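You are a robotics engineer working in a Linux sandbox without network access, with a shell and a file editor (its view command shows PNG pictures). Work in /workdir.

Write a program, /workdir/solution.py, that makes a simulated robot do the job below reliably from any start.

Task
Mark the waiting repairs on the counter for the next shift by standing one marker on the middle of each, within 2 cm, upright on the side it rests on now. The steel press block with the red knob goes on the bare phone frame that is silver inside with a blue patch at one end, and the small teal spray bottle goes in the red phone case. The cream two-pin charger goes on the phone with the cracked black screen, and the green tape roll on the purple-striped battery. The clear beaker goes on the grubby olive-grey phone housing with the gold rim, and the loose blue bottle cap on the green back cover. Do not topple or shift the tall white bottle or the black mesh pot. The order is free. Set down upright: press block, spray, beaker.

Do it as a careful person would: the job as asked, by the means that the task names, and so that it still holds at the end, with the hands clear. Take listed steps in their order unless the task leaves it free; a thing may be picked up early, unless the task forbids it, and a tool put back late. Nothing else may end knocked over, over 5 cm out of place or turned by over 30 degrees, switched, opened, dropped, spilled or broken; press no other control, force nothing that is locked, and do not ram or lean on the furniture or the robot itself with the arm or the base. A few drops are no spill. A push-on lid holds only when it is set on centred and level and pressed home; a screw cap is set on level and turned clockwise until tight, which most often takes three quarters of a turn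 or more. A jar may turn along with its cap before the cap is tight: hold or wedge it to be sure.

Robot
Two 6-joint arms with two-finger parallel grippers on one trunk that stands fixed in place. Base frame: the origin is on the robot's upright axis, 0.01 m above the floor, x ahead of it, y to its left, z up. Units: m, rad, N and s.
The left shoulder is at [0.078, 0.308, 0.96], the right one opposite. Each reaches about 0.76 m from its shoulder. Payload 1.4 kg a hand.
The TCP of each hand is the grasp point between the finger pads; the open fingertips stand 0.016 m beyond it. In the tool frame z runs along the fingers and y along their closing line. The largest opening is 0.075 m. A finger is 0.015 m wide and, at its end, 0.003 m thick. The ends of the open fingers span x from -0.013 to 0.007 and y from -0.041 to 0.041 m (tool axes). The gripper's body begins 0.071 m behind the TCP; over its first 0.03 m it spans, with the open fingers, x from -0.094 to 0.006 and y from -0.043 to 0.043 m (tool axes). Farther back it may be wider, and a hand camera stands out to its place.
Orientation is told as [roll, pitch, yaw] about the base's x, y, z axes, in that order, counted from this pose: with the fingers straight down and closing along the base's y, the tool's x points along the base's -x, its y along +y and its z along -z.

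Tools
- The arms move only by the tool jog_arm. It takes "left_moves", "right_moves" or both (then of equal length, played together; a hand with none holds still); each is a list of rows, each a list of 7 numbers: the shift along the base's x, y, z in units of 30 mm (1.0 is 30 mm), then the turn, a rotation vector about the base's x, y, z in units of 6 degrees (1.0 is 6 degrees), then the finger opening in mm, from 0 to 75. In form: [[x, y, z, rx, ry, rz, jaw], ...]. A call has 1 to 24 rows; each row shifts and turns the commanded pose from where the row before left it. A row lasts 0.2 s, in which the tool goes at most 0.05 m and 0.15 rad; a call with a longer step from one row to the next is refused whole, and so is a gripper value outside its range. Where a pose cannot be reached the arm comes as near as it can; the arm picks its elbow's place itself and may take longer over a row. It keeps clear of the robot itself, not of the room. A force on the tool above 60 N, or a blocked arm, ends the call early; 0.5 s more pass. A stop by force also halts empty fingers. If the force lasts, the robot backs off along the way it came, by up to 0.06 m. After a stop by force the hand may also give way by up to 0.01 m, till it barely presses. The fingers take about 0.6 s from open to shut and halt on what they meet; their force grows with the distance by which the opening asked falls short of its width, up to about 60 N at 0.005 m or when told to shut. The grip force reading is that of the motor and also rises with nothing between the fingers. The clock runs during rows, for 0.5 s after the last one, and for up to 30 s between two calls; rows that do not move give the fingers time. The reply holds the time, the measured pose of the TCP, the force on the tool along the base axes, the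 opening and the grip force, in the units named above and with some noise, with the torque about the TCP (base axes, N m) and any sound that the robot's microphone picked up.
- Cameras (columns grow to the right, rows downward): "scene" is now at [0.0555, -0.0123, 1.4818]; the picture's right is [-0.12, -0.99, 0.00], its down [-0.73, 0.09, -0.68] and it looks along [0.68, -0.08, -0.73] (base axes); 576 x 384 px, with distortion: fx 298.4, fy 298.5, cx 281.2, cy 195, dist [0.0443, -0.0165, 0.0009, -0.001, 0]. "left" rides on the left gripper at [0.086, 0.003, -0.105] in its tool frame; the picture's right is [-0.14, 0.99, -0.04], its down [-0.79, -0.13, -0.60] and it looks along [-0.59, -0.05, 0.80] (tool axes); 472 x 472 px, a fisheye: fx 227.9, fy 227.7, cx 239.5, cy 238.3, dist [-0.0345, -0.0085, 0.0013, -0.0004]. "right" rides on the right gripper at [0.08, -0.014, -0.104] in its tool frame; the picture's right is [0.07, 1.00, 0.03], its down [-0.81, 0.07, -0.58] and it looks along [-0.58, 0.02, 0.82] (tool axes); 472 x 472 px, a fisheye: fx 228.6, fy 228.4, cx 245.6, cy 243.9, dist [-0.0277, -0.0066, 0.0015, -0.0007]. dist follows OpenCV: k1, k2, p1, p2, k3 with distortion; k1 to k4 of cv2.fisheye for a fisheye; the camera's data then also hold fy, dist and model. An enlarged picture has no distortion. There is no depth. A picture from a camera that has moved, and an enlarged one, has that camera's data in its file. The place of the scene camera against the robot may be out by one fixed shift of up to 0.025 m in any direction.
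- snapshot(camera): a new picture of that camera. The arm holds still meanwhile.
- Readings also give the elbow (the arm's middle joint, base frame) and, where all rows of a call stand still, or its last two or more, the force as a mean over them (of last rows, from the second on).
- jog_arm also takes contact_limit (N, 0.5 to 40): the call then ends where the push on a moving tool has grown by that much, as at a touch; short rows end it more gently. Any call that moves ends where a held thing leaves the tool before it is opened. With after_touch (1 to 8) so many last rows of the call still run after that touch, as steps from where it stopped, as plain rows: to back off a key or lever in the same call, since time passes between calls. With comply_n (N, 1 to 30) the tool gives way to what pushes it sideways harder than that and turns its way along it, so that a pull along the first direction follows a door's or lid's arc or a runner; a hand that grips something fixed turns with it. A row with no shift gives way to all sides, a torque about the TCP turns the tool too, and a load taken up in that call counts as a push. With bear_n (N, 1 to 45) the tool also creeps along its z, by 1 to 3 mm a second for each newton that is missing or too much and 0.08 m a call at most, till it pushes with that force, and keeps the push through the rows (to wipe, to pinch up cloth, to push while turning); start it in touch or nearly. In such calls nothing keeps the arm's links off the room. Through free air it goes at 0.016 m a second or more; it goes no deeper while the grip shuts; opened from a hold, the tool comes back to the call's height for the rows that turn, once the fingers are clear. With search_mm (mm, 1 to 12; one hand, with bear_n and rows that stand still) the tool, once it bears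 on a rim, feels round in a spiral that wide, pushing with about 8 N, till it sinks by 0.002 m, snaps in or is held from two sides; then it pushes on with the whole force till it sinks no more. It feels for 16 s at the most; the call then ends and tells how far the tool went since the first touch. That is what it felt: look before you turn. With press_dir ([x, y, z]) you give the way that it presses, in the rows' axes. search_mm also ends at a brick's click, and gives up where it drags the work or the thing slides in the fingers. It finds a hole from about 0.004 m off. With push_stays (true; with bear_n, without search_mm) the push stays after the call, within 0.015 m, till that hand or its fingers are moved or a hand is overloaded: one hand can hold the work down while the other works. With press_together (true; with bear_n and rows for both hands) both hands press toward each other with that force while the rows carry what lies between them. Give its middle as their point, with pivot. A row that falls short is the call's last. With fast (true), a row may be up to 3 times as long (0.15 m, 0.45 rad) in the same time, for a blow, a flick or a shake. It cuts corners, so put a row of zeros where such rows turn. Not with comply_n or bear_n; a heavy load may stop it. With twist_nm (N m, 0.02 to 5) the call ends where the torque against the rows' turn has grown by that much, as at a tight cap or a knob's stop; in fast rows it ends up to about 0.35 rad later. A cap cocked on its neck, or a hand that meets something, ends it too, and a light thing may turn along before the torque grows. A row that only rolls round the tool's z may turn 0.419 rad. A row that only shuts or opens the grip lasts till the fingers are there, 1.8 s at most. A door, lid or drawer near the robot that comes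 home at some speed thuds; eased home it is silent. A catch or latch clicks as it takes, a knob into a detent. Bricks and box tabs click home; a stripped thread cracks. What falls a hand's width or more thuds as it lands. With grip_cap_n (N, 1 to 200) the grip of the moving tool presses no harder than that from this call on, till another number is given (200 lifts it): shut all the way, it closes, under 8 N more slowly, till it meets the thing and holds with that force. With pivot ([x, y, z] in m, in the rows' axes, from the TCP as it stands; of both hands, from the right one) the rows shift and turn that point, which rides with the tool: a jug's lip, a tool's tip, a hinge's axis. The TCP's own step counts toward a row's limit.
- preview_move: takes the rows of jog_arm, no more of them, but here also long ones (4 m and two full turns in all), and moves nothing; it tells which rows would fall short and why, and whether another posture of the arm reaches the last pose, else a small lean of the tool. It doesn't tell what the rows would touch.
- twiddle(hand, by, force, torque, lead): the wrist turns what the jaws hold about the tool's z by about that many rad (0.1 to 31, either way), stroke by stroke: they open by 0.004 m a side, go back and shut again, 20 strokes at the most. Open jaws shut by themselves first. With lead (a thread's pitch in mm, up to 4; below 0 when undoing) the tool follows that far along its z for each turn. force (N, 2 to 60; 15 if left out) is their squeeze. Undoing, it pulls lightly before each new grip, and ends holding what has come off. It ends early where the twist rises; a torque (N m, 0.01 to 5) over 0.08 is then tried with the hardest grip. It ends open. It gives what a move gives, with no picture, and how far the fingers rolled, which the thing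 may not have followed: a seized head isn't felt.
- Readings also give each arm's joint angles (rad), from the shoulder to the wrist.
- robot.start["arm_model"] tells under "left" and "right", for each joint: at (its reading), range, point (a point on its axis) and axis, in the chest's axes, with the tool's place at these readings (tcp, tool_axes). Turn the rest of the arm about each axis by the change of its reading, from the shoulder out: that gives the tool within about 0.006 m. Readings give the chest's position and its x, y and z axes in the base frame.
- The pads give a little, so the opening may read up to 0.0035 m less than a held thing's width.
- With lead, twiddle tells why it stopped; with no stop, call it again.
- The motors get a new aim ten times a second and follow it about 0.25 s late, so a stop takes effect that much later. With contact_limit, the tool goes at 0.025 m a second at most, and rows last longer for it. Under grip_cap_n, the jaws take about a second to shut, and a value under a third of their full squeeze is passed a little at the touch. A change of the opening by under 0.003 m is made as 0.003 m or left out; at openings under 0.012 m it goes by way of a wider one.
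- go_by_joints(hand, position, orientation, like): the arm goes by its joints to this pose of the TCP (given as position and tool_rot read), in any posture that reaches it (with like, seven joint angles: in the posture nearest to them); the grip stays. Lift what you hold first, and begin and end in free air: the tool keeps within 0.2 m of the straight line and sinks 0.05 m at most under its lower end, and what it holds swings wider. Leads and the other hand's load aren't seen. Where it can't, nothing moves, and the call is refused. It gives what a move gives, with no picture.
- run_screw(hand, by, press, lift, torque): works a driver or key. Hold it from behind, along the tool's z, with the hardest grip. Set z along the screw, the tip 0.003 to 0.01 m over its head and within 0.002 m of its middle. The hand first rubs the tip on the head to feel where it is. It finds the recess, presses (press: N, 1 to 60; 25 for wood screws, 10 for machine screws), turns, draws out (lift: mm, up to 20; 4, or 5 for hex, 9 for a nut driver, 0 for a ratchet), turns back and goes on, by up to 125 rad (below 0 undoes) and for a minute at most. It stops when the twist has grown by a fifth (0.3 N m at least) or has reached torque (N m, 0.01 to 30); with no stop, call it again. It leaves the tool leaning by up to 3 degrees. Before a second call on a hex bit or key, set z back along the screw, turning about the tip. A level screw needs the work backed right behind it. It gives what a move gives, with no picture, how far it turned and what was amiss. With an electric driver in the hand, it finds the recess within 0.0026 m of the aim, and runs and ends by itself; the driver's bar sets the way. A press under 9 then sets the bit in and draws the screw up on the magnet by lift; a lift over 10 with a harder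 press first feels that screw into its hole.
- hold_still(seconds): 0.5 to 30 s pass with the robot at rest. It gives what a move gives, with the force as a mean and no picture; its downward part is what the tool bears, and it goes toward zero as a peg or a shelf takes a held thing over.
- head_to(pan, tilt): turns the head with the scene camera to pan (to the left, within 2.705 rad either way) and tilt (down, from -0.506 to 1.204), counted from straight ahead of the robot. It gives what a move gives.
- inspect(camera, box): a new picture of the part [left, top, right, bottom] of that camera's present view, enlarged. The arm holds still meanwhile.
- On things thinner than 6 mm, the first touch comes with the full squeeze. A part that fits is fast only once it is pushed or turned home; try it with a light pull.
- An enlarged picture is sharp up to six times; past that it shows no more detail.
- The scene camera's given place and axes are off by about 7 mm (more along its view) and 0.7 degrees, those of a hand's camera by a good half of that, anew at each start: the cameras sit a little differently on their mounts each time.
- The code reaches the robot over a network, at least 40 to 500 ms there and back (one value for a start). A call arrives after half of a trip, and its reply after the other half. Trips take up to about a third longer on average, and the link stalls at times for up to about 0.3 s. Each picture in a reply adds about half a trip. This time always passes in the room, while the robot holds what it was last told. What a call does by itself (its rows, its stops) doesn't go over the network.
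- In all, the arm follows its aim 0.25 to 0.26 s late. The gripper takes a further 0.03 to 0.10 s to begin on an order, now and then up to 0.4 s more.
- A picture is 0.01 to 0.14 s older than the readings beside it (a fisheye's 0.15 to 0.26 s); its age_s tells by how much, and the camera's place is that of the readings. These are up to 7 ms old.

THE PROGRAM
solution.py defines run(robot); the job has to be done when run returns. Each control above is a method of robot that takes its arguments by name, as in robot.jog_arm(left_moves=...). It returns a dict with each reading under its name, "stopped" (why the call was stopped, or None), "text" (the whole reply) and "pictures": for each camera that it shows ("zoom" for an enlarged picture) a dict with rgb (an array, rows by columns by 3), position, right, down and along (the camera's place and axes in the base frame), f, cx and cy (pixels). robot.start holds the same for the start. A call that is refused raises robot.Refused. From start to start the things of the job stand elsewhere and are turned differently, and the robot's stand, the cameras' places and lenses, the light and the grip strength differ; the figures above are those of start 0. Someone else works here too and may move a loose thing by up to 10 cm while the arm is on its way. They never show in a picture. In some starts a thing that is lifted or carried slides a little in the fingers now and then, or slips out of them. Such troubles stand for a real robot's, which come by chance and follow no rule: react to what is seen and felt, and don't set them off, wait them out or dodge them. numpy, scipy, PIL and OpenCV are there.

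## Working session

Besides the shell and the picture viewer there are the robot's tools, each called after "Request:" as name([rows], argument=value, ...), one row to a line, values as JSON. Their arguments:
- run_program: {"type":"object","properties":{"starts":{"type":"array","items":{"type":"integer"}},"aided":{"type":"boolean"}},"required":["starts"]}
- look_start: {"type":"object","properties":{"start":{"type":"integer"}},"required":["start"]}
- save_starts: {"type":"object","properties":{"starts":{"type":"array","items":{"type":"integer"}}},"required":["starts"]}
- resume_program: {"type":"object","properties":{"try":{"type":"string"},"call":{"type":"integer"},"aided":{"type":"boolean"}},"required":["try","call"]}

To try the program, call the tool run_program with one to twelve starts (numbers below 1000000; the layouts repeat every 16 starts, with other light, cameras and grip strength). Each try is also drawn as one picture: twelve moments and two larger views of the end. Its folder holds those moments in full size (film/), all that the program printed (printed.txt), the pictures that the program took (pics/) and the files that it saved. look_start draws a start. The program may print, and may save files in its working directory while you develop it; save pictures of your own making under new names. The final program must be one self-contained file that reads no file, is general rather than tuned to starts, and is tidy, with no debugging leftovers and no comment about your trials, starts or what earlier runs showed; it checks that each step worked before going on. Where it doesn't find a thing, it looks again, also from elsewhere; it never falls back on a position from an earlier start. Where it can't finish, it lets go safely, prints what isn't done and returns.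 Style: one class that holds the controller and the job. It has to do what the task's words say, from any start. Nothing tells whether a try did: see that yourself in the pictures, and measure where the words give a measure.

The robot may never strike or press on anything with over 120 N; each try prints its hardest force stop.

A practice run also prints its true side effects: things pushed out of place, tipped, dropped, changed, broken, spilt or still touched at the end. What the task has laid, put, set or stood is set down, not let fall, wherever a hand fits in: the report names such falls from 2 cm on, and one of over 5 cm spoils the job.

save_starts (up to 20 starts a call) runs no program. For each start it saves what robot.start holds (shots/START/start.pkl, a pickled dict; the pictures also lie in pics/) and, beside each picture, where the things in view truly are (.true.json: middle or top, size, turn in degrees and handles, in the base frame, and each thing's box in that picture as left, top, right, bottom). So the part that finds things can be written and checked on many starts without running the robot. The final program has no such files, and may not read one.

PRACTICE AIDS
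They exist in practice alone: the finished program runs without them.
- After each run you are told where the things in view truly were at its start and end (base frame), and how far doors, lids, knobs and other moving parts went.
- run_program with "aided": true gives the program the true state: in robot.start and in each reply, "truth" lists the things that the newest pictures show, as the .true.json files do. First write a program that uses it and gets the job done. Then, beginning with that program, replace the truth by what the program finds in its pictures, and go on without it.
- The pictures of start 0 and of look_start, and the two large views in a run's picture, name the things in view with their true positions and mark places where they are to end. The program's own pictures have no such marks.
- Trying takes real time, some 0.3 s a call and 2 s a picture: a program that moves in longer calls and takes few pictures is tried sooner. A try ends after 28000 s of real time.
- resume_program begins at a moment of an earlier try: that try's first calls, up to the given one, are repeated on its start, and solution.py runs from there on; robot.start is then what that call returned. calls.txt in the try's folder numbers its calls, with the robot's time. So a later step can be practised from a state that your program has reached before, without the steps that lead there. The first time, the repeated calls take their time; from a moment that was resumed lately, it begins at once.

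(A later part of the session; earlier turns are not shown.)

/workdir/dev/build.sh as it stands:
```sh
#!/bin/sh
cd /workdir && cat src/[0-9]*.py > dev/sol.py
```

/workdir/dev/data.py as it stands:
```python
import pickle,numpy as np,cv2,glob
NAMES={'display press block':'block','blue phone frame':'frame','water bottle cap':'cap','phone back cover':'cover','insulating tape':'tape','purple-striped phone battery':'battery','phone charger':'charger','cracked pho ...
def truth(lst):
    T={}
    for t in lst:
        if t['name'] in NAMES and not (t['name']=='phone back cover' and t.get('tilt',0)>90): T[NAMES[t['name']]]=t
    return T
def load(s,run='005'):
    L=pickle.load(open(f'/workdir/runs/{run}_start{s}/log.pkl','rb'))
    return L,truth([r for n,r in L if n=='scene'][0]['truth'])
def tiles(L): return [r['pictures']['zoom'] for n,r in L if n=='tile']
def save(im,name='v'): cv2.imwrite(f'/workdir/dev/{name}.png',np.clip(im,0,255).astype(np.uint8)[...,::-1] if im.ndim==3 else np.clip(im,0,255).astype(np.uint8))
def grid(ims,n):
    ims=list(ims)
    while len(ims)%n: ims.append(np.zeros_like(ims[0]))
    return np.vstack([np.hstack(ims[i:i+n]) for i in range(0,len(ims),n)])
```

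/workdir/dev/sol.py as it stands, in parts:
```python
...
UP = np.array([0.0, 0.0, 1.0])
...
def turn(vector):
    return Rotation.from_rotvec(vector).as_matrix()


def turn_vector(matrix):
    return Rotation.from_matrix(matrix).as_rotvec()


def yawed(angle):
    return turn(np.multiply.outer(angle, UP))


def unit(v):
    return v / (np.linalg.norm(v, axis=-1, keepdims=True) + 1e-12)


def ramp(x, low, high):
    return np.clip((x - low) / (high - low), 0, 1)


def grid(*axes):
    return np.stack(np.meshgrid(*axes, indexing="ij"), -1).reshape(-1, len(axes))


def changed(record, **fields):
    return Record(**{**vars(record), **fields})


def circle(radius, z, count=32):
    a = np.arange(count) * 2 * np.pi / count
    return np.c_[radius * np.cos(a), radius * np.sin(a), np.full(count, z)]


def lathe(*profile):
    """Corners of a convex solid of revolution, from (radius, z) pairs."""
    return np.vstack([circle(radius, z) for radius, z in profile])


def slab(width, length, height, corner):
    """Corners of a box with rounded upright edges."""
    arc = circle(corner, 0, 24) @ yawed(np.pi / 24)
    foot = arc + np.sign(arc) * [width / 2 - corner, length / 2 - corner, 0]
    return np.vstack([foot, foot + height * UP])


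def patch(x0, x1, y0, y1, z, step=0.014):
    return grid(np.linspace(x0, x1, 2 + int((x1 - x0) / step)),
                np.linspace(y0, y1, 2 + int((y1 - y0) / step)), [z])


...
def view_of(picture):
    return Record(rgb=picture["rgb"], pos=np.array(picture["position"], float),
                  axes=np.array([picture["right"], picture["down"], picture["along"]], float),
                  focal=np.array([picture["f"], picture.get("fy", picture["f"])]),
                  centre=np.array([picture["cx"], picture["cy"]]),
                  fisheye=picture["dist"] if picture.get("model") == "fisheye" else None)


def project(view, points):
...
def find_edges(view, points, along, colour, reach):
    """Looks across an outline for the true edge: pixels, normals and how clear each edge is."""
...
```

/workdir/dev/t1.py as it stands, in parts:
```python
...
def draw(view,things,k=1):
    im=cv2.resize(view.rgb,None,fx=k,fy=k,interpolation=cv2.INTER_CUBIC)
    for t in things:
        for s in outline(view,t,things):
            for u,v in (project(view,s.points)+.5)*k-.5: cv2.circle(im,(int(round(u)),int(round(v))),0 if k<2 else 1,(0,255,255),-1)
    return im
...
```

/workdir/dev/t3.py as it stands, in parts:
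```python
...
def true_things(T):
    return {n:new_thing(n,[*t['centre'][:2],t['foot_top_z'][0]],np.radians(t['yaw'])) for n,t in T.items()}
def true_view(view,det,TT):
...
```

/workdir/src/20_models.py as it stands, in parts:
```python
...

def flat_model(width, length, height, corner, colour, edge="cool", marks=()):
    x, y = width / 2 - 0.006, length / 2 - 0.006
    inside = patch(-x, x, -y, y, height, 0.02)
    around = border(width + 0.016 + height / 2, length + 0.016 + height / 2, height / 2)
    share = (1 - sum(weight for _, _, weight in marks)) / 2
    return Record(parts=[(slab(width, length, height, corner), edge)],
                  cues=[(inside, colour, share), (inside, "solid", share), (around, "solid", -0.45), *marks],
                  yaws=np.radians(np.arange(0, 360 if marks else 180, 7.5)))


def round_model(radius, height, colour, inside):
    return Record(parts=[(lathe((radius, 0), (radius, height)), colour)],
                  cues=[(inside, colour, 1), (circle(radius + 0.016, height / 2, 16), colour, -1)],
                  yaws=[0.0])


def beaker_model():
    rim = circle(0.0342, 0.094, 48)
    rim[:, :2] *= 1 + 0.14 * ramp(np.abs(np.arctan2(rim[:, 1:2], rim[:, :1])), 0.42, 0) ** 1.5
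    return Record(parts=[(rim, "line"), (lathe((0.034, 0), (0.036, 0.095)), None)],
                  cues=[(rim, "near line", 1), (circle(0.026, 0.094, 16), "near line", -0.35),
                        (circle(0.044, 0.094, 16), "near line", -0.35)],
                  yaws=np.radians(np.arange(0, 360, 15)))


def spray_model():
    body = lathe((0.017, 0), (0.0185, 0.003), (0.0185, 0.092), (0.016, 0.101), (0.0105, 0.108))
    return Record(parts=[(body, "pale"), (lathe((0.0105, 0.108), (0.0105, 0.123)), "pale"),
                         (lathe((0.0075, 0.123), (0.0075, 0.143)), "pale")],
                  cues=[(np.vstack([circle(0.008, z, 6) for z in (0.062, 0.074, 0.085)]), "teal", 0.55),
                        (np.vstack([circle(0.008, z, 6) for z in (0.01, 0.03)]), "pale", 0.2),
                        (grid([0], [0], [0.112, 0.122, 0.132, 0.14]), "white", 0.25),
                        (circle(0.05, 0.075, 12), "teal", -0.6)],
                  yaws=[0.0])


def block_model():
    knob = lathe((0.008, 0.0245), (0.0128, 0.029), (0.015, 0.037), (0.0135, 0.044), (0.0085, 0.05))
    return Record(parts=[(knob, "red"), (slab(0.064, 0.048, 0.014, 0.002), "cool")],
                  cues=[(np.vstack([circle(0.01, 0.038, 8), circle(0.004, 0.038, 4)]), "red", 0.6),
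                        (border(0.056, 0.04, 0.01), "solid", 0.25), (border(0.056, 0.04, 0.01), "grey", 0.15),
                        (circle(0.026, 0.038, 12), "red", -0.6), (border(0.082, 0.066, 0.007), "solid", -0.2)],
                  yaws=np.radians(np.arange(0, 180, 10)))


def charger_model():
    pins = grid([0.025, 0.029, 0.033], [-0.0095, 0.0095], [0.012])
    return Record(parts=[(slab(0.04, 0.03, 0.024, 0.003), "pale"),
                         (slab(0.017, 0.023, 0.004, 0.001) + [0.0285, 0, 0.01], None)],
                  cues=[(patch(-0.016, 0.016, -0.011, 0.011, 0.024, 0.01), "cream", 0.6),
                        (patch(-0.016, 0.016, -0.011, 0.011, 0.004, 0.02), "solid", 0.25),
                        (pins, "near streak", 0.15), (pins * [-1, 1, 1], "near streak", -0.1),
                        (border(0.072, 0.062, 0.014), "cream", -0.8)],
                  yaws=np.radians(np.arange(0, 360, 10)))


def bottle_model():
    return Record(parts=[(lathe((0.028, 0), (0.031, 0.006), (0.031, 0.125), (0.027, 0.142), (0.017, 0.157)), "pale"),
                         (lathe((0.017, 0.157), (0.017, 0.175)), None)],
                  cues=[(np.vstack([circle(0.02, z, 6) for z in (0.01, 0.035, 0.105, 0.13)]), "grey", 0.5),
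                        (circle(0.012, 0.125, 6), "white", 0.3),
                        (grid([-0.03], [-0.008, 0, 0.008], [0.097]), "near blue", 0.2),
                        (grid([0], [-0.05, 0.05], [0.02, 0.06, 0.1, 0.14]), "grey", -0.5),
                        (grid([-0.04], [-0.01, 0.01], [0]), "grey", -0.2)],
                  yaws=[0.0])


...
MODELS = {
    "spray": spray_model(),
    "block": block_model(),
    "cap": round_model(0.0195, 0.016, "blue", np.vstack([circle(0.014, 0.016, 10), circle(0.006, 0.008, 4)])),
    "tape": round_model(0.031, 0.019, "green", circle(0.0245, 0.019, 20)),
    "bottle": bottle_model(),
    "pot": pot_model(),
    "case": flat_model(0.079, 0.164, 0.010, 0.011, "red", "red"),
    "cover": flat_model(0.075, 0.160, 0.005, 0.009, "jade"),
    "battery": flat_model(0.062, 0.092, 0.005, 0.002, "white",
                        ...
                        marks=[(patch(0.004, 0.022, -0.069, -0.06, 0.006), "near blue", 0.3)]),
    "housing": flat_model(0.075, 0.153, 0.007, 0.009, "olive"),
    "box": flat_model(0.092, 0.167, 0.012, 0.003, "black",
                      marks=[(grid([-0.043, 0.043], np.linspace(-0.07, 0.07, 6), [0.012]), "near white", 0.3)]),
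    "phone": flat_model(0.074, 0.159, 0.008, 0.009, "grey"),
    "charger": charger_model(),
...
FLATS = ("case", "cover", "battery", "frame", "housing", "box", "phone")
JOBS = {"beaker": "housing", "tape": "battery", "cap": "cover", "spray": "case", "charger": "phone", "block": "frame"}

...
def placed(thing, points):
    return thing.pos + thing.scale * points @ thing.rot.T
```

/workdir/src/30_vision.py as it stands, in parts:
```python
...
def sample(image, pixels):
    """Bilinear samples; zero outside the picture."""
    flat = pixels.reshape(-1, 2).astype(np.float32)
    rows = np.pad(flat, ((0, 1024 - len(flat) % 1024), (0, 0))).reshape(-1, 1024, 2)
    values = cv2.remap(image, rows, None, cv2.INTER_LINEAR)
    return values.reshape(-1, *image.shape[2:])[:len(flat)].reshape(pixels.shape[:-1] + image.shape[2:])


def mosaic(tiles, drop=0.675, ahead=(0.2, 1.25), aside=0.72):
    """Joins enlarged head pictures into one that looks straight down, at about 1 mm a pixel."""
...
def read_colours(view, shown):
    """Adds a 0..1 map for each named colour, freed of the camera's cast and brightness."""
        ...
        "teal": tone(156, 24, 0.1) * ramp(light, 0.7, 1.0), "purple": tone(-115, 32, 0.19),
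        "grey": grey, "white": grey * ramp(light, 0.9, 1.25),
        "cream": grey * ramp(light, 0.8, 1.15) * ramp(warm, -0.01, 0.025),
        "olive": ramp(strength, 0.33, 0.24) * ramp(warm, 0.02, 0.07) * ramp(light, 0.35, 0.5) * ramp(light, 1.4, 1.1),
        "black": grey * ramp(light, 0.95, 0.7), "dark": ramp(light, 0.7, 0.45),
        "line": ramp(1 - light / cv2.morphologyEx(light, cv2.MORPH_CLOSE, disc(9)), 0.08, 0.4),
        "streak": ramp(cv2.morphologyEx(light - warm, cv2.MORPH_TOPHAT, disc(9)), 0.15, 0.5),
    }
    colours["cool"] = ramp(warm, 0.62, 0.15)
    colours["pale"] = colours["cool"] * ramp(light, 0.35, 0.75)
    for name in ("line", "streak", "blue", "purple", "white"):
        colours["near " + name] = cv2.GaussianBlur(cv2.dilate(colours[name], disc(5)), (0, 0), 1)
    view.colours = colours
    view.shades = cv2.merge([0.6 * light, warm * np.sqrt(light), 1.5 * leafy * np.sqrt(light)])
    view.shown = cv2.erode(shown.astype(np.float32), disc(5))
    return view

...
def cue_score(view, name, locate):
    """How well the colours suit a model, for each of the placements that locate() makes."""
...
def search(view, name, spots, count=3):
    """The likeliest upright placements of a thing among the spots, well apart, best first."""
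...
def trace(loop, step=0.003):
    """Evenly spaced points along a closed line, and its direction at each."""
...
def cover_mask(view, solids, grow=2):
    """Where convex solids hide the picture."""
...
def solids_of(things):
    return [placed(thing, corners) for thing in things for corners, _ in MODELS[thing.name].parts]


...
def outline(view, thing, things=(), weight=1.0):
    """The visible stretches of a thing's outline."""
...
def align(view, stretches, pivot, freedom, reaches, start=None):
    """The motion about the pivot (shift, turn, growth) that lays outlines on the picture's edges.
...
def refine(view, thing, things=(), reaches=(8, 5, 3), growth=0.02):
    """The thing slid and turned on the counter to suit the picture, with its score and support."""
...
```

View /workdir/dev/v.png

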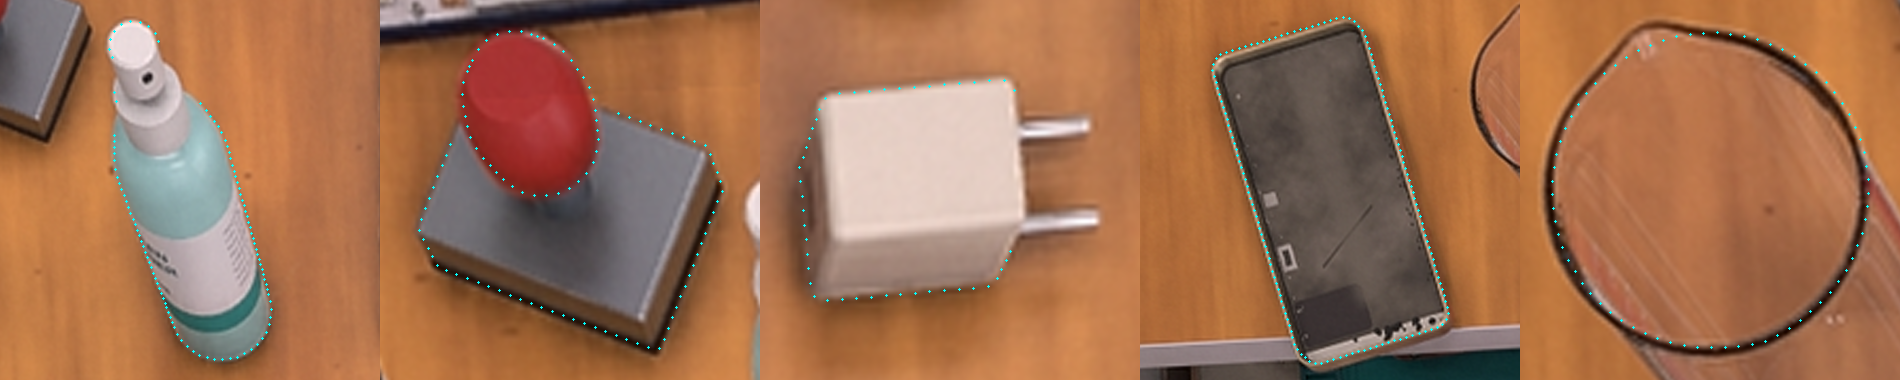

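```bash
cd /workdir && python3 - <<'E'
p='src/10_head.py';s=open(p).read()
a=s.index('def slab');b=s.index('def patch')
s=s[:a]+'''def slab(width, length, height, corner, bevel=0.0):
    """Corners of a box with rounded upright edges and a bevelled top and foot."""
    arc = circle(1, 0, 24) @ yawed(np.pi / 24)
    middles = np.sign(arc) * [width / 2 - corner, length / 2 - corner, 0]
    layers = {(corner - bevel, 0), (corner, bevel), (corner, height - bevel), (corner - bevel, height)}
    return np.vstack([middles + radius * arc + z * UP for radius, z in sorted(layers)])


'''+s[b:]
open(p,'w').write(s)
p='src/20_models.py';s=open(p).read()
s=s.replace('(slab(width, length, height, corner), edge)','(slab(width, length, height, corner, bevel), edge)').replace('edge="cool", marks=()','edge="cool", bevel=0.0007, marks=()')
s=s.replace('lathe((radius, 0), (radius, height))','lathe((radius, 0), (radius, height - 0.001), (radius - 0.001, height))')
s=s.replace('circle(0.0342, 0.094, 48)','circle(0.0349, 0.0935, 48)')
s=s.replace('(0.017, 0), (0.0185, 0.003), (0.0185, 0.092), (0.016, 0.101), (0.0105, 0.108)','(0.017, 0), (0.019, 0.003), (0.019, 0.088), (0.017, 0.098), (0.011, 0.106)')
s=s.replace('lathe((0.0105, 0.108), (0.0105, 0.123))','lathe((0.011, 0.106), (0.011, 0.122))').replace('(0.0075, 0.123), (0.0075, 0.143)','(0.0075, 0.122), (0.0075, 0.14)').replace('0.132, 0.14]','0.13, 0.137]')
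s=s.replace('(0.008, 0.0245), (0.0128, 0.029), (0.015, 0.037), (0.0135, 0.044), (0.0085, 0.05)','(0.0088, 0.024), (0.014, 0.0295), (0.016, 0.0375), (0.0147, 0.0437), (0.0105, 0.05)')
s=s.replace('slab(0.064, 0.048, 0.014, 0.002)','slab(0.064, 0.048, 0.014, 0.002, 0.0008)').replace('slab(0.04, 0.03, 0.024, 0.003)','slab(0.039, 0.03, 0.024, 0.003, 0.0015)')
s=s.replace('flat_model(0.079, 0.164','flat_model(0.078, 0.164').replace('flat_model(0.075, 0.160','flat_model(0.074, 0.160').replace('flat_model(0.075, 0.153','flat_model(0.072, 0.151').replace('0.009, "grey")','0.009, "grey", bevel=0.0015)')
s=s.replace('(0.028, 0), (0.031, 0.006), (0.031, 0.125), (0.027, 0.142), (0.017, 0.157)','(0.028, 0), (0.0315, 0.006), (0.0315, 0.127), (0.0265, 0.145), (0.016, 0.16)').replace('lathe((0.017, 0.157), (0.017, 0.175)), None','lathe((0.016, 0.16), (0.016, 0.176)), "pale"')
open(p,'w').write(s)
E
dev/build.sh; cat > dev/t4.py <<'E'
import sys,time,pickle; sys.path.insert(0,'/workdir/dev')
import data as D
from sol import *
np.set_printoptions(precision=4,suppress=True,linewidth=220)
def tool(r,h): return np.array(r[h+'_position']),Rotation.from_euler('xyz',r[h+'_tool_rot']).as_matrix()@np.diag([-1.,1,-1])
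def fing(p,w):
    out=[]
    for s in (1,-1):
        line=np.array([[.006,p[0],-.03],[.006,p[1],-.008],[.006,p[2],.012],[.006,p[6],.016],[p[3],p[6],.016],[p[3],p[7],.016],[p[4],p[5],-.03]])+[0,w/2,0]
        line=(line*[1,s,1])[::s]
        n=[10,10,3,4,3,20][::s]
        P=np.vstack([a+(b-a)*((np.arange(k)+.5)/k)[:,None] for a,b,k in zip(line,line[1:],n)]);A=np.vstack([np.tile(unit(b-a),(k,1)) for a,b,k in zip(line,line[1:],n)])
        out.append((P,A))
    return np.vstack([o[0] for o in out]),SG*np.vstack([o[1] for o in out])
C=[]
for s in range(12):
    L,T=D.load(s);last=None;cur={}
    for n,r in L:
        if 't' in r: last=r
        if n=='cal':
            h,pic=list(r['pictures'].items())[0];v=view_of(pic)
            p,R=tool(L[0][1],h);v0=view_of(L[0][1]['pictures'][h]);v.pos=R.T@(v0.pos-p);v.axes=v0.axes@R
            g=cv2.GaussianBlur(v.rgb.astype(np.float32).mean(2),(0,0),.7);g/=np.median(g[190:230,180:300])
            v.colours={'d':ramp(g,1,.3)};v.shades=np.dstack([g,g*0]);v.shown=np.ones_like(g)
            cur.setdefault(h,[]).append((v,last[h+'_gripper_width']))
    C+=list(cur.values())
p=np.array([.018,.009,.003,-.008,-.055,0,.002,0]);p0=p.copy();off=np.zeros((len(C),3))
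SG=1;a=find_edges(C[0][0][0],*fing(p,.075),'d',8)[2].mean();SG=-1;b=find_edges(C[0][0][0],*fing(p,.075),'d',8)[2].mean();SG=1 if a>b else -1;print('SG',SG,[w for v,w in C[0]])
for reach in (12,10,8,6,4,3,3,3):
    N=len(p)+off.size;H=np.diag(np.r_[np.full(len(p),.004**-2),np.full(off.size,.0005**-2)]);g=H@np.r_[p-p0,off.ravel()];rs=[]
    H[len(p):,len(p):]*=0.03;g[len(p):]*=0.03
    for i,c in enumerate(C):
        for v,w in c:
            P,A=fing(p,w);goal,nr,cl=find_edges(v,P+off[i],A,'d',reach);px=project(v,P+off[i]);r=((px-goal)*nr).sum(1);J=np.zeros((len(P),N))
            for k in range(len(p)): J[:,k]=((project(v,fing(p+1e-5*np.eye(len(p))[k],w)[0]+off[i])-px)*nr).sum(1)/1e-5
            for k in range(3): J[:,len(p)+3*i+k]=((project(v,P+off[i]+1e-5*np.eye(3)[k])-px)*nr).sum(1)/1e-5
            wt=cl/(1+(r/max(.7,reach*.3))**2);H+=(J.T*wt)@J;g+=(J.T*wt)@r;rs.append(r)
    M=np.c_[np.zeros((3,len(p))),np.tile(np.eye(3),len(C))]*1e4;H+=M.T@M;g+=M.T@(M@np.r_[p,off.ravel()])
    d=np.linalg.solve(H,g);p=p-d[:len(p)];off-=d[len(p):].reshape(-1,3)
print(p,np.median(abs(np.concatenate(rs))));print((off.T*1e3).round(1),off.std(0));print(np.median(rs[::2],0)[:50].round(1))
ims=[]
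for i in (0,3):
  for v,w in C[i]:
    im=cv2.resize(v.rgb[190:340,130:350],None,fx=4,fy=4,interpolation=cv2.INTER_CUBIC)
    for u,vv in (project(v,fing(p,w)[0]+off[i])-[130,190]+.5)*4-.5: cv2.circle(im,(int(round(u)),int(round(vv))),1,(0,255,255),-1)
    ims.append(im[:450])
D.save(D.grid(ims[:2],2))
E
python3 dev/t4.py
```

```text
SG -1 [0.0751, 0.016]
[ 0.0143  0.0063  0.0033 -0.003  -0.0471  0.002   0.0005 -0.0004] 0.4452414046907278
[[ -3.9   1.2  -4.2   1.3   2.4   6.2   1.   -1.2   0.5   0.4   5.5   0.7   1.6   3.1   3.1   0.7   3.9  -4.   -4.5 -10.3  -0.8   1.5  -4.1   0.1]
 [  0.3   1.   -1.7  -0.1  -0.2   2.   -0.1   0.5  -5.8  -0.8  -2.    2.4   1.6  -1.5   1.8  -1.1   1.6   2.3   0.8  -0.3  -1.    2.9  -0.6  -2.5]
 [  2.5   0.4  -1.9  -2.2  -3.1  -0.   -1.8  -2.9  -1.    0.   -5.4   5.7  -4.8  -2.   -2.8  -1.8  -4.3   4.2   5.3   4.3   1.1   0.8   1.8   7.9]] [0.0036 0.0019 0.0035]
[-0.1  0.1  0.3  0.4  0.5  0.7  0.8  0.9  0.7  0.2  0.   0.1  0.1  0.2  0.3  0.4  0.4  0.5  0.6  0.7  0.3 -0.   0.4  0.2 -0.1 -0.2 -0.2 -0.3  0.1  0.4  0.2 -0.2 -0.3 -0.5 -0.6 -0.7 -0.9 -0.8 -0.9 -0.8 -0.6 -0.7 -0.5
 -0.4 -0.5 -0.4 -0.1 -0.2 -0.1 -0.1]
```

View /workdir/dev/v.png

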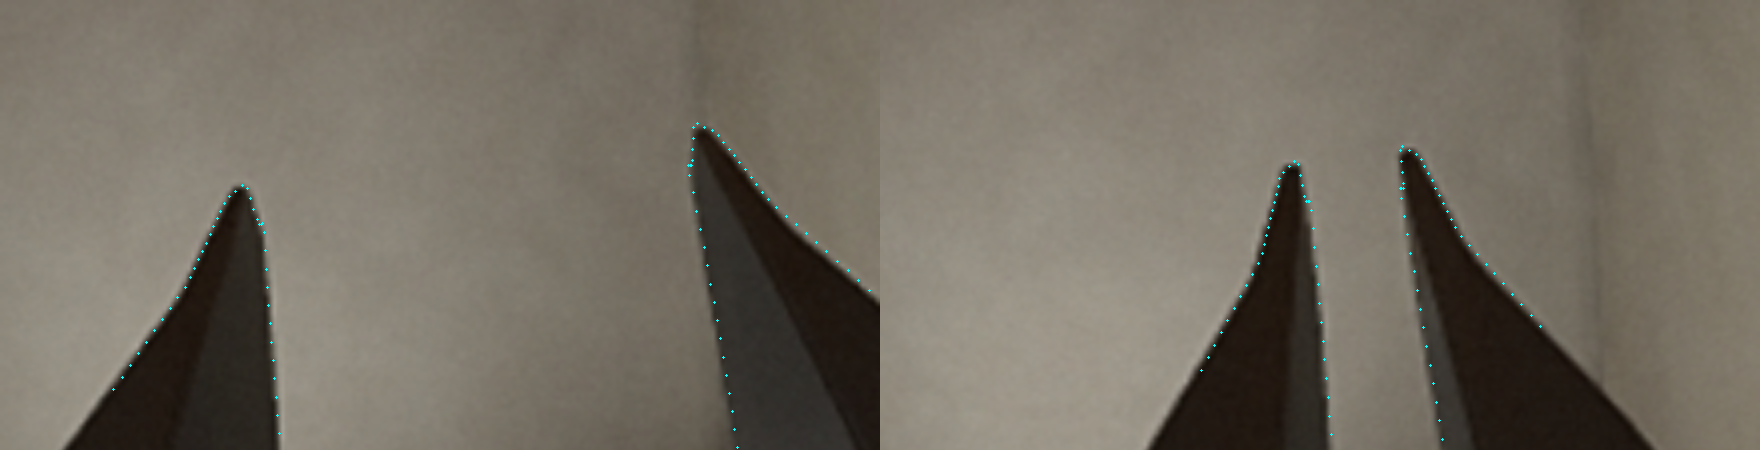

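```bash
cd /workdir && sed -i 's/len(C))\]\*1e4/len(C))]*0/' dev/t4.py && sed -i 's/off.std(0))/off.std(0),off.mean(0))/' dev/t4.py && python3 dev/t4.py
```

```text
SG -1 [0.0751, 0.016]
[ 0.0144  0.0064  0.0034 -0.0026 -0.0471  0.002   0.0005 -0.0005] 0.2695703580937194
[[-4.3  1.8 -5.1  1.5  1.8  6.4  0.6 -1.  -0.   0.8  5.1  0.9  1.4  3.1  2.6  1.4  3.5 -3.4 -4.7 -9.9 -1.   1.8 -4.5 -0.1]
 [ 0.   0.5 -2.2 -0.4 -0.6  1.7 -0.4  0.2 -6.2 -1.2 -2.3  2.1  1.3 -1.7  1.5 -1.6  1.3  1.8  0.6 -0.7 -1.3  2.5 -0.9 -2.7]
 [ 2.9 -1.5 -0.3 -3.1 -2.1 -1.  -1.  -3.6 -0.1 -1.4 -4.8  4.9 -4.6 -2.5 -2.1 -3.5 -3.6  2.6  5.3  3.1  1.3 -0.3  2.2  7.8]] [0.0036 0.0019 0.0033] [-0.     -0.0004 -0.0002]
[-0.4 -0.2 -0.1  0.   0.2  0.4  0.5  0.5  0.4 -0.1 -0.3 -0.3 -0.2 -0.1 -0.1  0.   0.1  0.1  0.2  0.3 -0.1 -0.4  0.1  0.7  0.2  0.   0.  -0.2  0.4  0.9  0.8  0.2  0.  -0.1 -0.2 -0.4 -0.5 -0.5 -0.4 -0.4 -0.3 -0.2 -0.2
 -0.1 -0.   0.   0.1  0.1  0.2  0.2]
```

```bash
cd /workdir && cat >> src/30_vision.py <<'E'

def detect(view, name, things, level, known=None):
    """Finds a thing: where it was known to be if it is still there, else anywhere on the counter."""
    def merit(thing):
        return thing.score + 0.5 * thing.support

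    def seated(thing):
        """Raised along the line of sight onto whatever flat thing lies under it."""
        rise = (floor_under(thing, others, level) - thing.pos[2]) / (view.pos[2] - thing.pos[2])
        return changed(thing, pos=thing.pos + rise * (view.pos - thing.pos))

    others = [t for t in things if t.name != name]
    growth = 0.02 if known is None else 0
    if known is not None:
        again = seated(refine(view, known, others, growth=0))
        if again.score > 0.65 and again.support > 0.7:
            return again
    step = 0.003 if name in ("beaker", "charger") else 0.005
    spots = grid(np.arange(0.3, 1.08 if name in ("bottle", "pot") else 0.9, step), np.arange(-0.58, 0.65, step), [level])
    open_view = view
    if name in FLATS:
        for other in others:
            if other.name in FLATS:
                spots = spots[np.linalg.norm((spots - other.pos)[:, :2], axis=1) > 0.05]
        tall = solids_of([t for t in others if t.name not in FLATS])
        open_view = changed(view, shown=view.shown * (1 - cover_mask(view, tall)))
    guesses = [changed(seated(g), scale=known.scale if known else 1.0) for g in search(open_view, name, spots)]
    fits = [seated(refine(view, g, others, growth=growth)) for g in guesses] + ([again] if known else [])
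    best = max(fits, key=merit, default=None)
    return best if best is not None and merit(best) > 0.95 and best.support > 0.5 else None


def floor_under(thing, things, level):
    """The height on which a thing stands."""
    if thing.name not in FLATS:
        for flat in things:
            if flat.name in FLATS and gap_to(flat, thing.pos * [1, 1, 0] + flat.pos * UP) < 0.002:
                return flat.pos[2] + MODELS[flat.name].seat
    return level


def seen_from(view, pivot, motion):
    """The camera moved so that the still world looks as if it had made the motion."""
    rot = turn(motion[3:6])
    return changed(view, pos=pivot + (view.pos - pivot - motion[:3]) @ rot, axes=view.axes @ rot)


def register(view, things, pivot, shift, spin, focus=None):
    """The true place of a hand camera on the map, and each thing's support from there."""
    rng = np.random.default_rng(0)
    freedom = np.repeat([shift, spin], 3)
    seen = [t for t in things if sample(view.shown, project(view, placed(t, MODELS[t.name].cues[0][0]))).mean() > 0.3]
    mean, spread = np.zeros(6), np.diag(freedom ** 2)
    for _ in range(6):
        tries = rng.multivariate_normal(mean, spread, 400)
        rots = turn(tries[:, 3:]).transpose(0, 2, 1)
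        scores = -0.02 * ((tries / freedom) ** 2).sum(1)
        for t in seen:
            scores += cue_score(view, t.name, lambda p: pivot + tries[:, None, :3] + (placed(t, p) - pivot) @ rots)
        elite = tries[np.argsort(-scores)[:30]]
        mean, spread = elite.mean(0), np.cov(elite.T) + 0.15 * spread
    motion, support = np.r_[mean, 0], {}
    for reaches, emphasis in (((10, 7, 4), 1), ((4, 3), 3)):
        there = seen_from(view, pivot, motion)
        stretches = [s for t in things for s in
                     outline(there, t, things, emphasis if t.name == focus else 0.2 if t.name in LOOSE_FITS else 1)]
        motion, support = align(view, stretches, pivot, [*freedom, 0], reaches, motion)
    return seen_from(view, pivot, motion), support

E
python3 - <<'E'
p='/workdir/src/20_models.py';s=open(p).read()
s=s.replace('JOBS = {','LOOSE_FITS = ("box", "pot", "bottle")\nJOBS = {')
s=s.replace('bevel=0.0007, marks=()','bevel=0.0007, seat=None, marks=()').replace("yaws=np.radians(np.arange(0, 360 if marks else 180, 7.5)))","yaws=np.radians(np.arange(0, 360 if marks else 180, 7.5)), seat=seat or height)")
s=s.replace('"red", "red")','"red", "red", seat=0.002)').replace('0.009, "olive")','0.009, "olive", seat=0.004)').replace('0.003, "black",','0.003, "black", seat=0.016,')
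s+='''
def gap_to(thing, points):
    """Distance from points to a thing, taking each part as an upright box or cylinder."""
    local = (points - thing.pos) @ thing.rot / thing.scale
    gaps = []
    for corners, _ in MODELS[thing.name].parts:
        low, high = corners.min(0), corners.max(0)
        beyond = np.abs(local - (low + high) / 2) - (high - low) / 2
        if np.hypot(corners[:, 0], corners[:, 1]).max() < 1.001 * high[0]:
            beyond = np.stack([np.hypot(local[..., 0], local[..., 1]) - high[0], beyond[..., 2]], -1)
        gaps.append(np.linalg.norm(np.maximum(beyond, 0), axis=-1) + np.minimum(beyond.max(-1), 0))
    return np.min(gaps, 0) * thing.scale

'''
open(p,'w').write(s)
E
cat > src/40_arm.py <<'E'

# ---------------------------------------------------------------- the arm and the gripper

SIDES = {"left": 1, "right": -1}
FINGERS_DOWN = np.diag([-1.0, 1.0, -1.0])
UPPER_ARM, FOREARM, FOREARM_RISE, WRIST_LINK = 0.264, 0.2522, 0.2402, 0.074
TCP_FROM_WRIST = np.array([0.044, 0, 0.1663])
JOINT_LOW = np.array([-1.5, -1.5, 0.33, -1.51, -1.45, -2.02])
JOINT_HIGH = np.array([1.5, 2.0, 2.9, 1.51, 1.45, 2.02])
OPEN = 0.075
FINGER_EDGE = np.array([[0.006, 0.0144, -0.03], [0.006, 0.0064, -0.008], [0.006, 0.0034, 0.012],
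                        [0.006, 0.0005, 0.016], [-0.003, 0, 0.016], [-0.047, 0.002, -0.03]])
FINGER_SECTIONS = [(0.016, -0.004, 0.003), (0.004, -0.016, 0.005), (-0.008, -0.027, 0.007), (-0.02, -0.038, 0.011),
                   (-0.035, -0.052, 0.017), (-0.052, -0.07, 0.025), (-0.07, -0.094, 0.028)]


def shoulder(hand):
    return np.array([0.06, 0.3 * SIDES[hand], 0.96])


def wrist_axes(swing, pitch, aside):
    """The tool's axes before its roll."""
    level = np.array([[0, 0, 1], [0, 1, 0], [-1.0, 0, 0]])
    return yawed(swing) @ turn(np.multiply.outer(pitch, [0, 1, 0])) @ yawed(aside) @ level


def forward(hand, joints):
    """Tool poses for rows of joint angles (swing, shoulder, elbow, wrist pitch, wrist aside, roll)."""
    swing, lean, elbow, bend, aside, roll = joints.T
    slope = lean + elbow - np.pi / 2
    pitch = slope + bend
    out = 0.02 + UPPER_ARM * np.sin(lean) + FOREARM * np.cos(slope - FOREARM_RISE) + WRIST_LINK * np.cos(pitch)
    up = UPPER_ARM * np.cos(lean) - FOREARM * np.sin(slope - FOREARM_RISE) - WRIST_LINK * np.sin(pitch)
    rot = wrist_axes(swing, pitch, aside) @ yawed(roll)
    return shoulder(hand) + np.c_[out * np.cos(swing), out * np.sin(swing), up] + rot @ TCP_FROM_WRIST, rot


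def inverse(hand, pos, rot):
    """Joint angles for rows of tool poses, and how far inside its range the tightest joint is."""
    wrist = pos - rot @ TCP_FROM_WRIST - shoulder(hand)
    swing = np.arctan2(wrist[:, 1], wrist[:, 0])
    along = np.einsum("nji,nj->ni", yawed(swing), rot[:, :, 2])
    pitch, aside = np.arctan2(-along[:, 2], along[:, 0]), np.arcsin(np.clip(along[:, 1], -1, 1))
    across = np.einsum("nji,nj->ni", wrist_axes(swing, pitch, aside), rot[:, :, 0])
    out = np.hypot(wrist[:, 0], wrist[:, 1]) - 0.02 - WRIST_LINK * np.cos(pitch)
    up = wrist[:, 2] + WRIST_LINK * np.sin(pitch)
    fold = np.arccos(np.clip((out ** 2 + up ** 2 - UPPER_ARM ** 2 - FOREARM ** 2) / (2 * UPPER_ARM * FOREARM), -1, 1))
    lean = np.arctan2(out, up) - np.arctan2(FOREARM * np.sin(fold), UPPER_ARM + FOREARM * np.cos(fold))
    elbow = fold + FOREARM_RISE
    joints = np.c_[swing, lean, elbow, pitch - lean - elbow + np.pi / 2, aside, np.arctan2(across[:, 1], across[:, 0])]
    return joints, np.minimum(joints - JOINT_LOW, JOINT_HIGH - joints).min(1)


def leaning(heading, tilt):
    """Tool axes with a level closing line and the fingers leaning out toward the heading."""
    return yawed(heading) @ turn(np.multiply.outer(tilt, [0, -1, 0])) @ FINGERS_DOWN


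def finger_points(opening, side):
    """Points on one finger, in tool axes."""
    rows = [[(0.007, 0, z), (0.007, thick, z), (back / 2, 0, z), (back / 2, thick, z), (back, 0.002, z)]
            for z, back, thick in FINGER_SECTIONS]
    return (np.vstack(rows) + [0, opening / 2, 0]) * [1, side, 1]


def finger_outline(opening):
    """The fingers' outline as their own camera sees it, in tool axes."""
    stretches = []
    for side in (1, -1):
        line = ((FINGER_EDGE + [0, opening / 2, 0]) * [1, side, 1])[::-side]
        points, along = trace(line, 0.0015)
        front = points[:, 2] > -0.029
        stretches.append(Record(points=points[front], along=along[front], colour="shade", weight=1, name="fingers"))
    return stretches


def gripper_solids(opening):
    """Convex solids around the gripper as its own camera sees it, in tool axes."""
    fingers = [finger_points(opening, side) for side in (1, -1)]
    body = grid([-0.09, 0.008], [-0.07, 0.07], [-0.14, -0.066])
    return [part for finger in fingers for part in (finger[:20], finger[15:])] + [body]

E
sed -i 's/    colours\["cool"\] = ramp(warm, 0.62, 0.15)/    colours["cool"], colours["shade"] = ramp(warm, 0.62, 0.15), -np.log(light)/' src/30_vision.py
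dev/build.sh; cat > dev/t5.py <<'E'
import sys,time,pickle; sys.path.insert(0,'/workdir/dev')
import data as D
from sol import *
from t1 import draw
np.set_printoptions(precision=1,suppress=True,linewidth=220)
def tool(r,h): return np.array(r[h+'_position']),Rotation.from_euler('xyz',r[h+'_tool_rot']).as_matrix()@FINGERS_DOWN
def hand_view(pic,mount,p,R,w):
    v=changed(view_of(pic),pos=p+R@mount[0],axes=mount[1]@R.T)
    yy,xx=np.indices(v.rgb.shape[:2]);sh=np.hypot(xx-v.centre[0],yy-v.centre[1])<228
    if w is not None: sh&=cover_mask(v,[p+c@R.T for c in gripper_solids(w)])<.5
    return read_colours(v,sh)
ims=[]
for s in map(int,sys.argv[1:]):
    L,T=D.load(s);view=mosaic([view_of(p) for p in D.tiles(L)]);things={};level=.8
    for n in MODELS:
        t=detect(view,n,things.values(),level)
        if t: things[n]=t
        else: print('missing',n)
    k=np.median([things[n].scale for n in ('case','cover','frame','phone','battery')])
    for t in things.values(): t.pos=view.pos+(t.pos-view.pos)/k;t.scale/=k
    level=view.pos[2]+(level-view.pos[2])/k
    mo=np.mean([things[n].pos-[*T[n]['centre'][:2],T[n]['foot_top_z'][0]] for n in ('case','cover','frame','phone','battery')],0)
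    print(s,'map off',mo*1e3,'scales',np.array([(t.scale-1)*100 for t in things.values()]))
    mount={};offs={}
    for h in SIDES:
        p,R=tool(L[0][1],h);v0=view_of(L[0][1]['pictures'][h]);mount[h]=[R.T@(v0.pos-p),v0.axes@R];offs[h]=[]
    for n,r in L:
        if 't' in r: last=r
        if n=='cal':
            h,pic=list(r['pictures'].items())[0];v=hand_view(pic,mount[h],np.zeros(3),np.eye(3),None)
            m,sup=align(v,finger_outline(last[h+'_gripper_width']),np.zeros(3),[.004]*3+[0]*4,(14,10,6,4,3,3));offs[h].append(m[:3])
            if len(offs[h])==2: print('  cal',h,offs[h][0]*1e3,offs[h][1]*1e3,sup)
        if n=='hover':
            h,pic=list(r['pictures'].items())[0];p,R=tool(last,h);mt=[mount[h][0]-offs[h][0],mount[h][1]]
            t0=time.time();v=hand_view(pic,mt,p,R,.075)
            v2,sup=register(v,list(things.values()),p,.015,.05)
            R2=v2.axes.T@mt[1];p2=v2.pos-R2@mt[0]
            print('  ',h,(p2-p-mo)*1e3,np.degrees(turn_vector(R.T@R2)),' '.join(f'{k[:3]}{v*100:.0f}' for k,v in sup.items()),round(time.time()-t0,1))
            ims.append((draw(v2,list(things.values()))*(0.6+0.4*v2.shown[...,None]))[::-1,::-1][100:])
D.save(D.grid(ims[:8],4))
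E
python3 dev/t5.py 1 8 0 2 3 6 9 10
```

```text
1 map off [-2.8  8.1 -2.6] scales [ 1.9  0.7 -0.1 -0.3  0.8 -4.6  0.   0.2 -0.3  0.7  0.2 -3.8 -0.4 -1.2  0.2]
  cal left [-5.5 -2.2  0.3] [-5.2 -2.2 -0.2] {'fingers': 0.9937106918238994}
  cal right [ 1.3 -0.3 -2.6] [ 0.1 -0.2 -0.7] {'fingers': 0.9874213836477987}
   right [-10.5  -5.2 -27.5] [-0.2  5.5  3.3] bat98 bot21 cov83 tap76 0.3
   right [ -5.4  -5.7 -21.1] [0.4 5.1 1.7] cov19 bat89 bot20 tap21 0.3
   right [-2.5 -2.9 -8.8] [-0.5  4.8  2.8] fra100 cap100 bat100 pot42 spr90 box76 pho100 bot100 cov85 cha98 cas100 0.6
   left [-2.3  4.  -1.6] [-0.3  1.1 -1. ] fra100 cap78 bat100 hou90 spr94 pot72 bea84 box59 pho100 bot100 cov70 cha42 cas100 blo70 tap75 0.7
8 map off [-8.1  7.  15.2] scales [ 1.2  0.7 -0.8 -0.6  0.7 -0.9  0.   0.  -1.1  0.5  1.2 -1.7 -0.  -1.1 -0.8]
  cal left [ 3.2  1.2 -3. ] [1.1 1.  0.6] {'fingers': 0.9811320754716981}
  cal right [-3.7  1.8  3.3] [-5.6  2.3  6.1] {'fingers': 1.0}
   right [ 2.1 -0.9 -9.9] [-1.7  1.6  2.9] bat95 bot30 cov92 cas100 tap79 0.3
   right [ 0.4 -2.  -8. ] [-1.4  1.5  2.7] bat100 bot13 cov66 cas100 tap55 0.3
   right [-1.1 -3.3 -4.3] [-1.3  1.7  2.6] fra99 cap100 bat91 hou80 pot48 spr66 box93 pho100 bot90 cov85 cha70 cas97 blo80 0.6
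   left [-4.3  0.5 -1.7] [-2.9 -0.2 -3.7] fra100 cap100 hou100 pot87 spr100 bea3 box98 pho98 bot100 cov84 cha55 cas100 blo84 0.7
0 map off [ 2.4  1.8 -2.2] scales [ 1.5  1.7 -1.2 -1.   0.6  6.1  0.1 -0.6 -0.5  1.1  1.6  1.1  0.  -1.4  0.3]
  cal left [-4.7 -0.1  3.6] [-4.1  0.   2.5] {'fingers': 0.9748427672955975}
  cal right [ 1.6  0.4 -0.9] [-1.2  1.2  4. ] {'fingers': 0.9811320754716981}
   right [ 0.7  2.  -6.1] [-0.7  0.8  1.1] cov82 bat98 bot35 tap76 0.3
   right [ 2.2  2.2 -5.8] [-1.2  0.4  0.8] cov81 bat90 bot10 tap75 0.3
   right [-0.3 -3.3 -3.8] [-0.4  0.4  0.6] fra100 cap100 bat100 spr89 box100 pho100 bot75 cov88 cha100 cas95 blo82 tap100 0.7
   left [-5.4  3.1 -0.4] [-0.9  2.2 -1.7] fra99 cap100 bat100 hou76 spr94 pot92 bea68 box91 pho90 bot100 cov91 cha61 cas87 blo66 tap64 0.7
2 map off [ 26.1  -0.5 -15.4] scales [ 1.2  0.3 -0.1 -0.3  0.6  2.7  0.   0.2 -0.1  0.3  1.2 -1.6 -0.2 -0.6 -0.4]
  cal left [ 1.5 -0.7 -1.6] [ 0.  -0.8  0.5] {'fingers': 0.9622641509433962}
  cal right [ 6.1  1.7 -0.4] [5.4 1.8 0.9] {'fingers': 0.9937106918238994}
   right [-4.2 -0.1  4.2] [ 0.5 -2.1  1.9] bat98 bot40 cov96 cas100 tap78 0.3
   right [-3.8 -0.8  4.6] [ 0.  -2.5  1.6] bat86 box41 bot25 cov100 cas97 tap78 0.3
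   right [-2.8  0.3  1.5] [ 0.4 -2.2  1.6] fra100 cap100 bat100 hou95 spr64 pot78 bea9 box100 pho100 bot75 cov92 cha100 cas80 blo95 tap100 0.4
   left [-2.8 -0.9 -0.4] [-0.  -1.8 -1.7] fra100 cap100 bat100 hou100 spr79 pot96 bea74 box94 pho100 bot99 cov88 cha100 cas100 blo72 tap67 0.5
3 map off [ -7.4 -18.5  -4.9] scales [ 1.3  0.5  0.4  0.   0.7 -1.3 -0.   0.6  0.7  0.  -0.3 -2.3 -0.3  0.6 -0.5]
  cal left [ 0.3 -0.5 -0.6] [-0.3 -0.5  0.5] {'fingers': 0.9937106918238994}
  cal right [-1.3  0.2 -3.2] [-2.   0.3 -1.8] {'fingers': 0.9937106918238994}
   right [ 1.9  0.2 -9.6] [-0.9  2.2 -3.2] fra78 bat100 pot43 box90 bot52 cov100 cas93 tap78 0.2
   right [ 3.1  0.2 -9.6] [-1.   2.1 -3.3] fra0 bat97 pot22 box39 bot27 cov94 cas84 tap64 0.2
   right [-0.9 -4.1 -3. ] [-0.2  2.4 -3.2] fra100 cap100 bat100 hou100 spr79 pot69 box96 pho100 bot90 cov90 cha54 cas71 blo60 tap93 0.5
   left [-3.6 -0.4 -1.3] [-0.3 -0.6 -0.9] fra100 cap100 bat100 hou88 spr98 pot77 bea77 box86 pho100 bot100 cov89 cha82 cas86 blo75 tap64 0.5
6 map off [ 9.2 -7.1  4.2] scales [ 1.4  0.2 -0.1  0.4  0.3 -0.4  0.   0.3 -0.6  0.  -0.6  1.3 -0.5 -0.9 -1. ]
  cal left [ 1.1  1.3 -4.2] [-0.3  1.2 -1.8] {'fingers': 0.9874213836477987}
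  cal right [ 2.8 -1.7 -1.9] [ 1.8 -1.6 -0.2] {'fingers': 0.9874213836477987}
   right [ 4.1  1.2 -0.4] [-0.   0.4 -3.6] bat100 bot38 tap77 0.2
   right [ 3.2  2.3 -0.7] [ 0.4 -0.6 -3.7] bat95 bot24 cov97 cas100 tap77 0.2
   right [ 1.9 -2.9  0.4] [ 1.4 -0.4 -4.3] fra95 cap100 bat100 hou94 spr70 pot68 bea14 box100 pho98 bot63 cov95 cha93 cas79 blo67 tap89 0.6
   left [-4.3  1.4 -4.4] [-1.4  1.9 -4.7] fra100 cap100 bat100 hou100 spr97 pot89 bea84 box97 pho100 bot100 cov89 cha74 cas100 blo75 tap64 0.5
9 map off [ -4.7 -19.5  -1.5] scales [ 2.2  1.  -0.1  0.1  0.8 -1.9  0.   0.3  0.  -0.2  0.8 -3.  -0.3 -0.4 -0.5]
  cal left [-5.   0.5  5.9] [-4.5  0.6  4.8] {'fingers': 1.0}
  cal right [-10.2  -0.6   3.6] [-10.4  -0.6   3.9] {'fingers': 0.9937106918238994}
   right [ 0.9 -0.2 -5.3] [-1.3  1.8  2.5] bat100 bot37 cov78 cas100 tap86 0.2
   right [ 1.7 -0.6 -6. ] [-1.7  1.1  2.2] bat98 box100 bot8 cov98 cas100 tap62 0.3
   right [-1.4 -1.7 -1.6] [-0.8  1.4  2.3] fra100 cap100 bat93 hou92 spr67 pot66 box73 pho96 bot67 cov84 cha98 cas100 blo94 tap71 0.7
   left [-2.8 -0.  -0.7] [-1.6 -0.4 -2.8] fra100 cap100 bat74 hou100 spr99 pot73 bea74 box68 pho100 bot100 cov89 cha91 cas87 blo60 tap63 0.6
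10 map off [ 19.4   5.5 -12.8] scales [ 1.4  0.4 -1.  -0.2  0.7  1.8  0.   0.  -0.4  0.2 -0.5 -0.8 -0.1 -0.6 -0.2]
  cal left [-1.4 -1.3  1.8] [-0.9 -1.2  1. ] {'fingers': 1.0}
  cal right [1.5 2.5 0.3] [0.3 2.8 2.4] {'fingers': 1.0}
   right [-2.5 -0.7  5. ] [-0.8 -1.6  0.9] bat100 bot41 cov100 cas100 tap78 0.4
   right [-1.7 -0.5  4.7] [-0.9 -1.9  0.7] bat95 bot20 cov90 cas100 tap76 0.4
   right [-1.7 -0.2  3. ] [-0.3 -1.7  0.6] fra100 cap100 bat100 hou88 spr68 pot82 bea0 box97 pho100 bot72 cov88 cha96 cas78 blo88 tap87 0.8
   left [-1.6  1.2  1.2] [ 1.2 -1.3  2.6] fra100 cap100 bat100 hou72 pot98 spr97 bea79 box82 pho100 cov91 cha100 cas100 blo82 tap72 0.7
```

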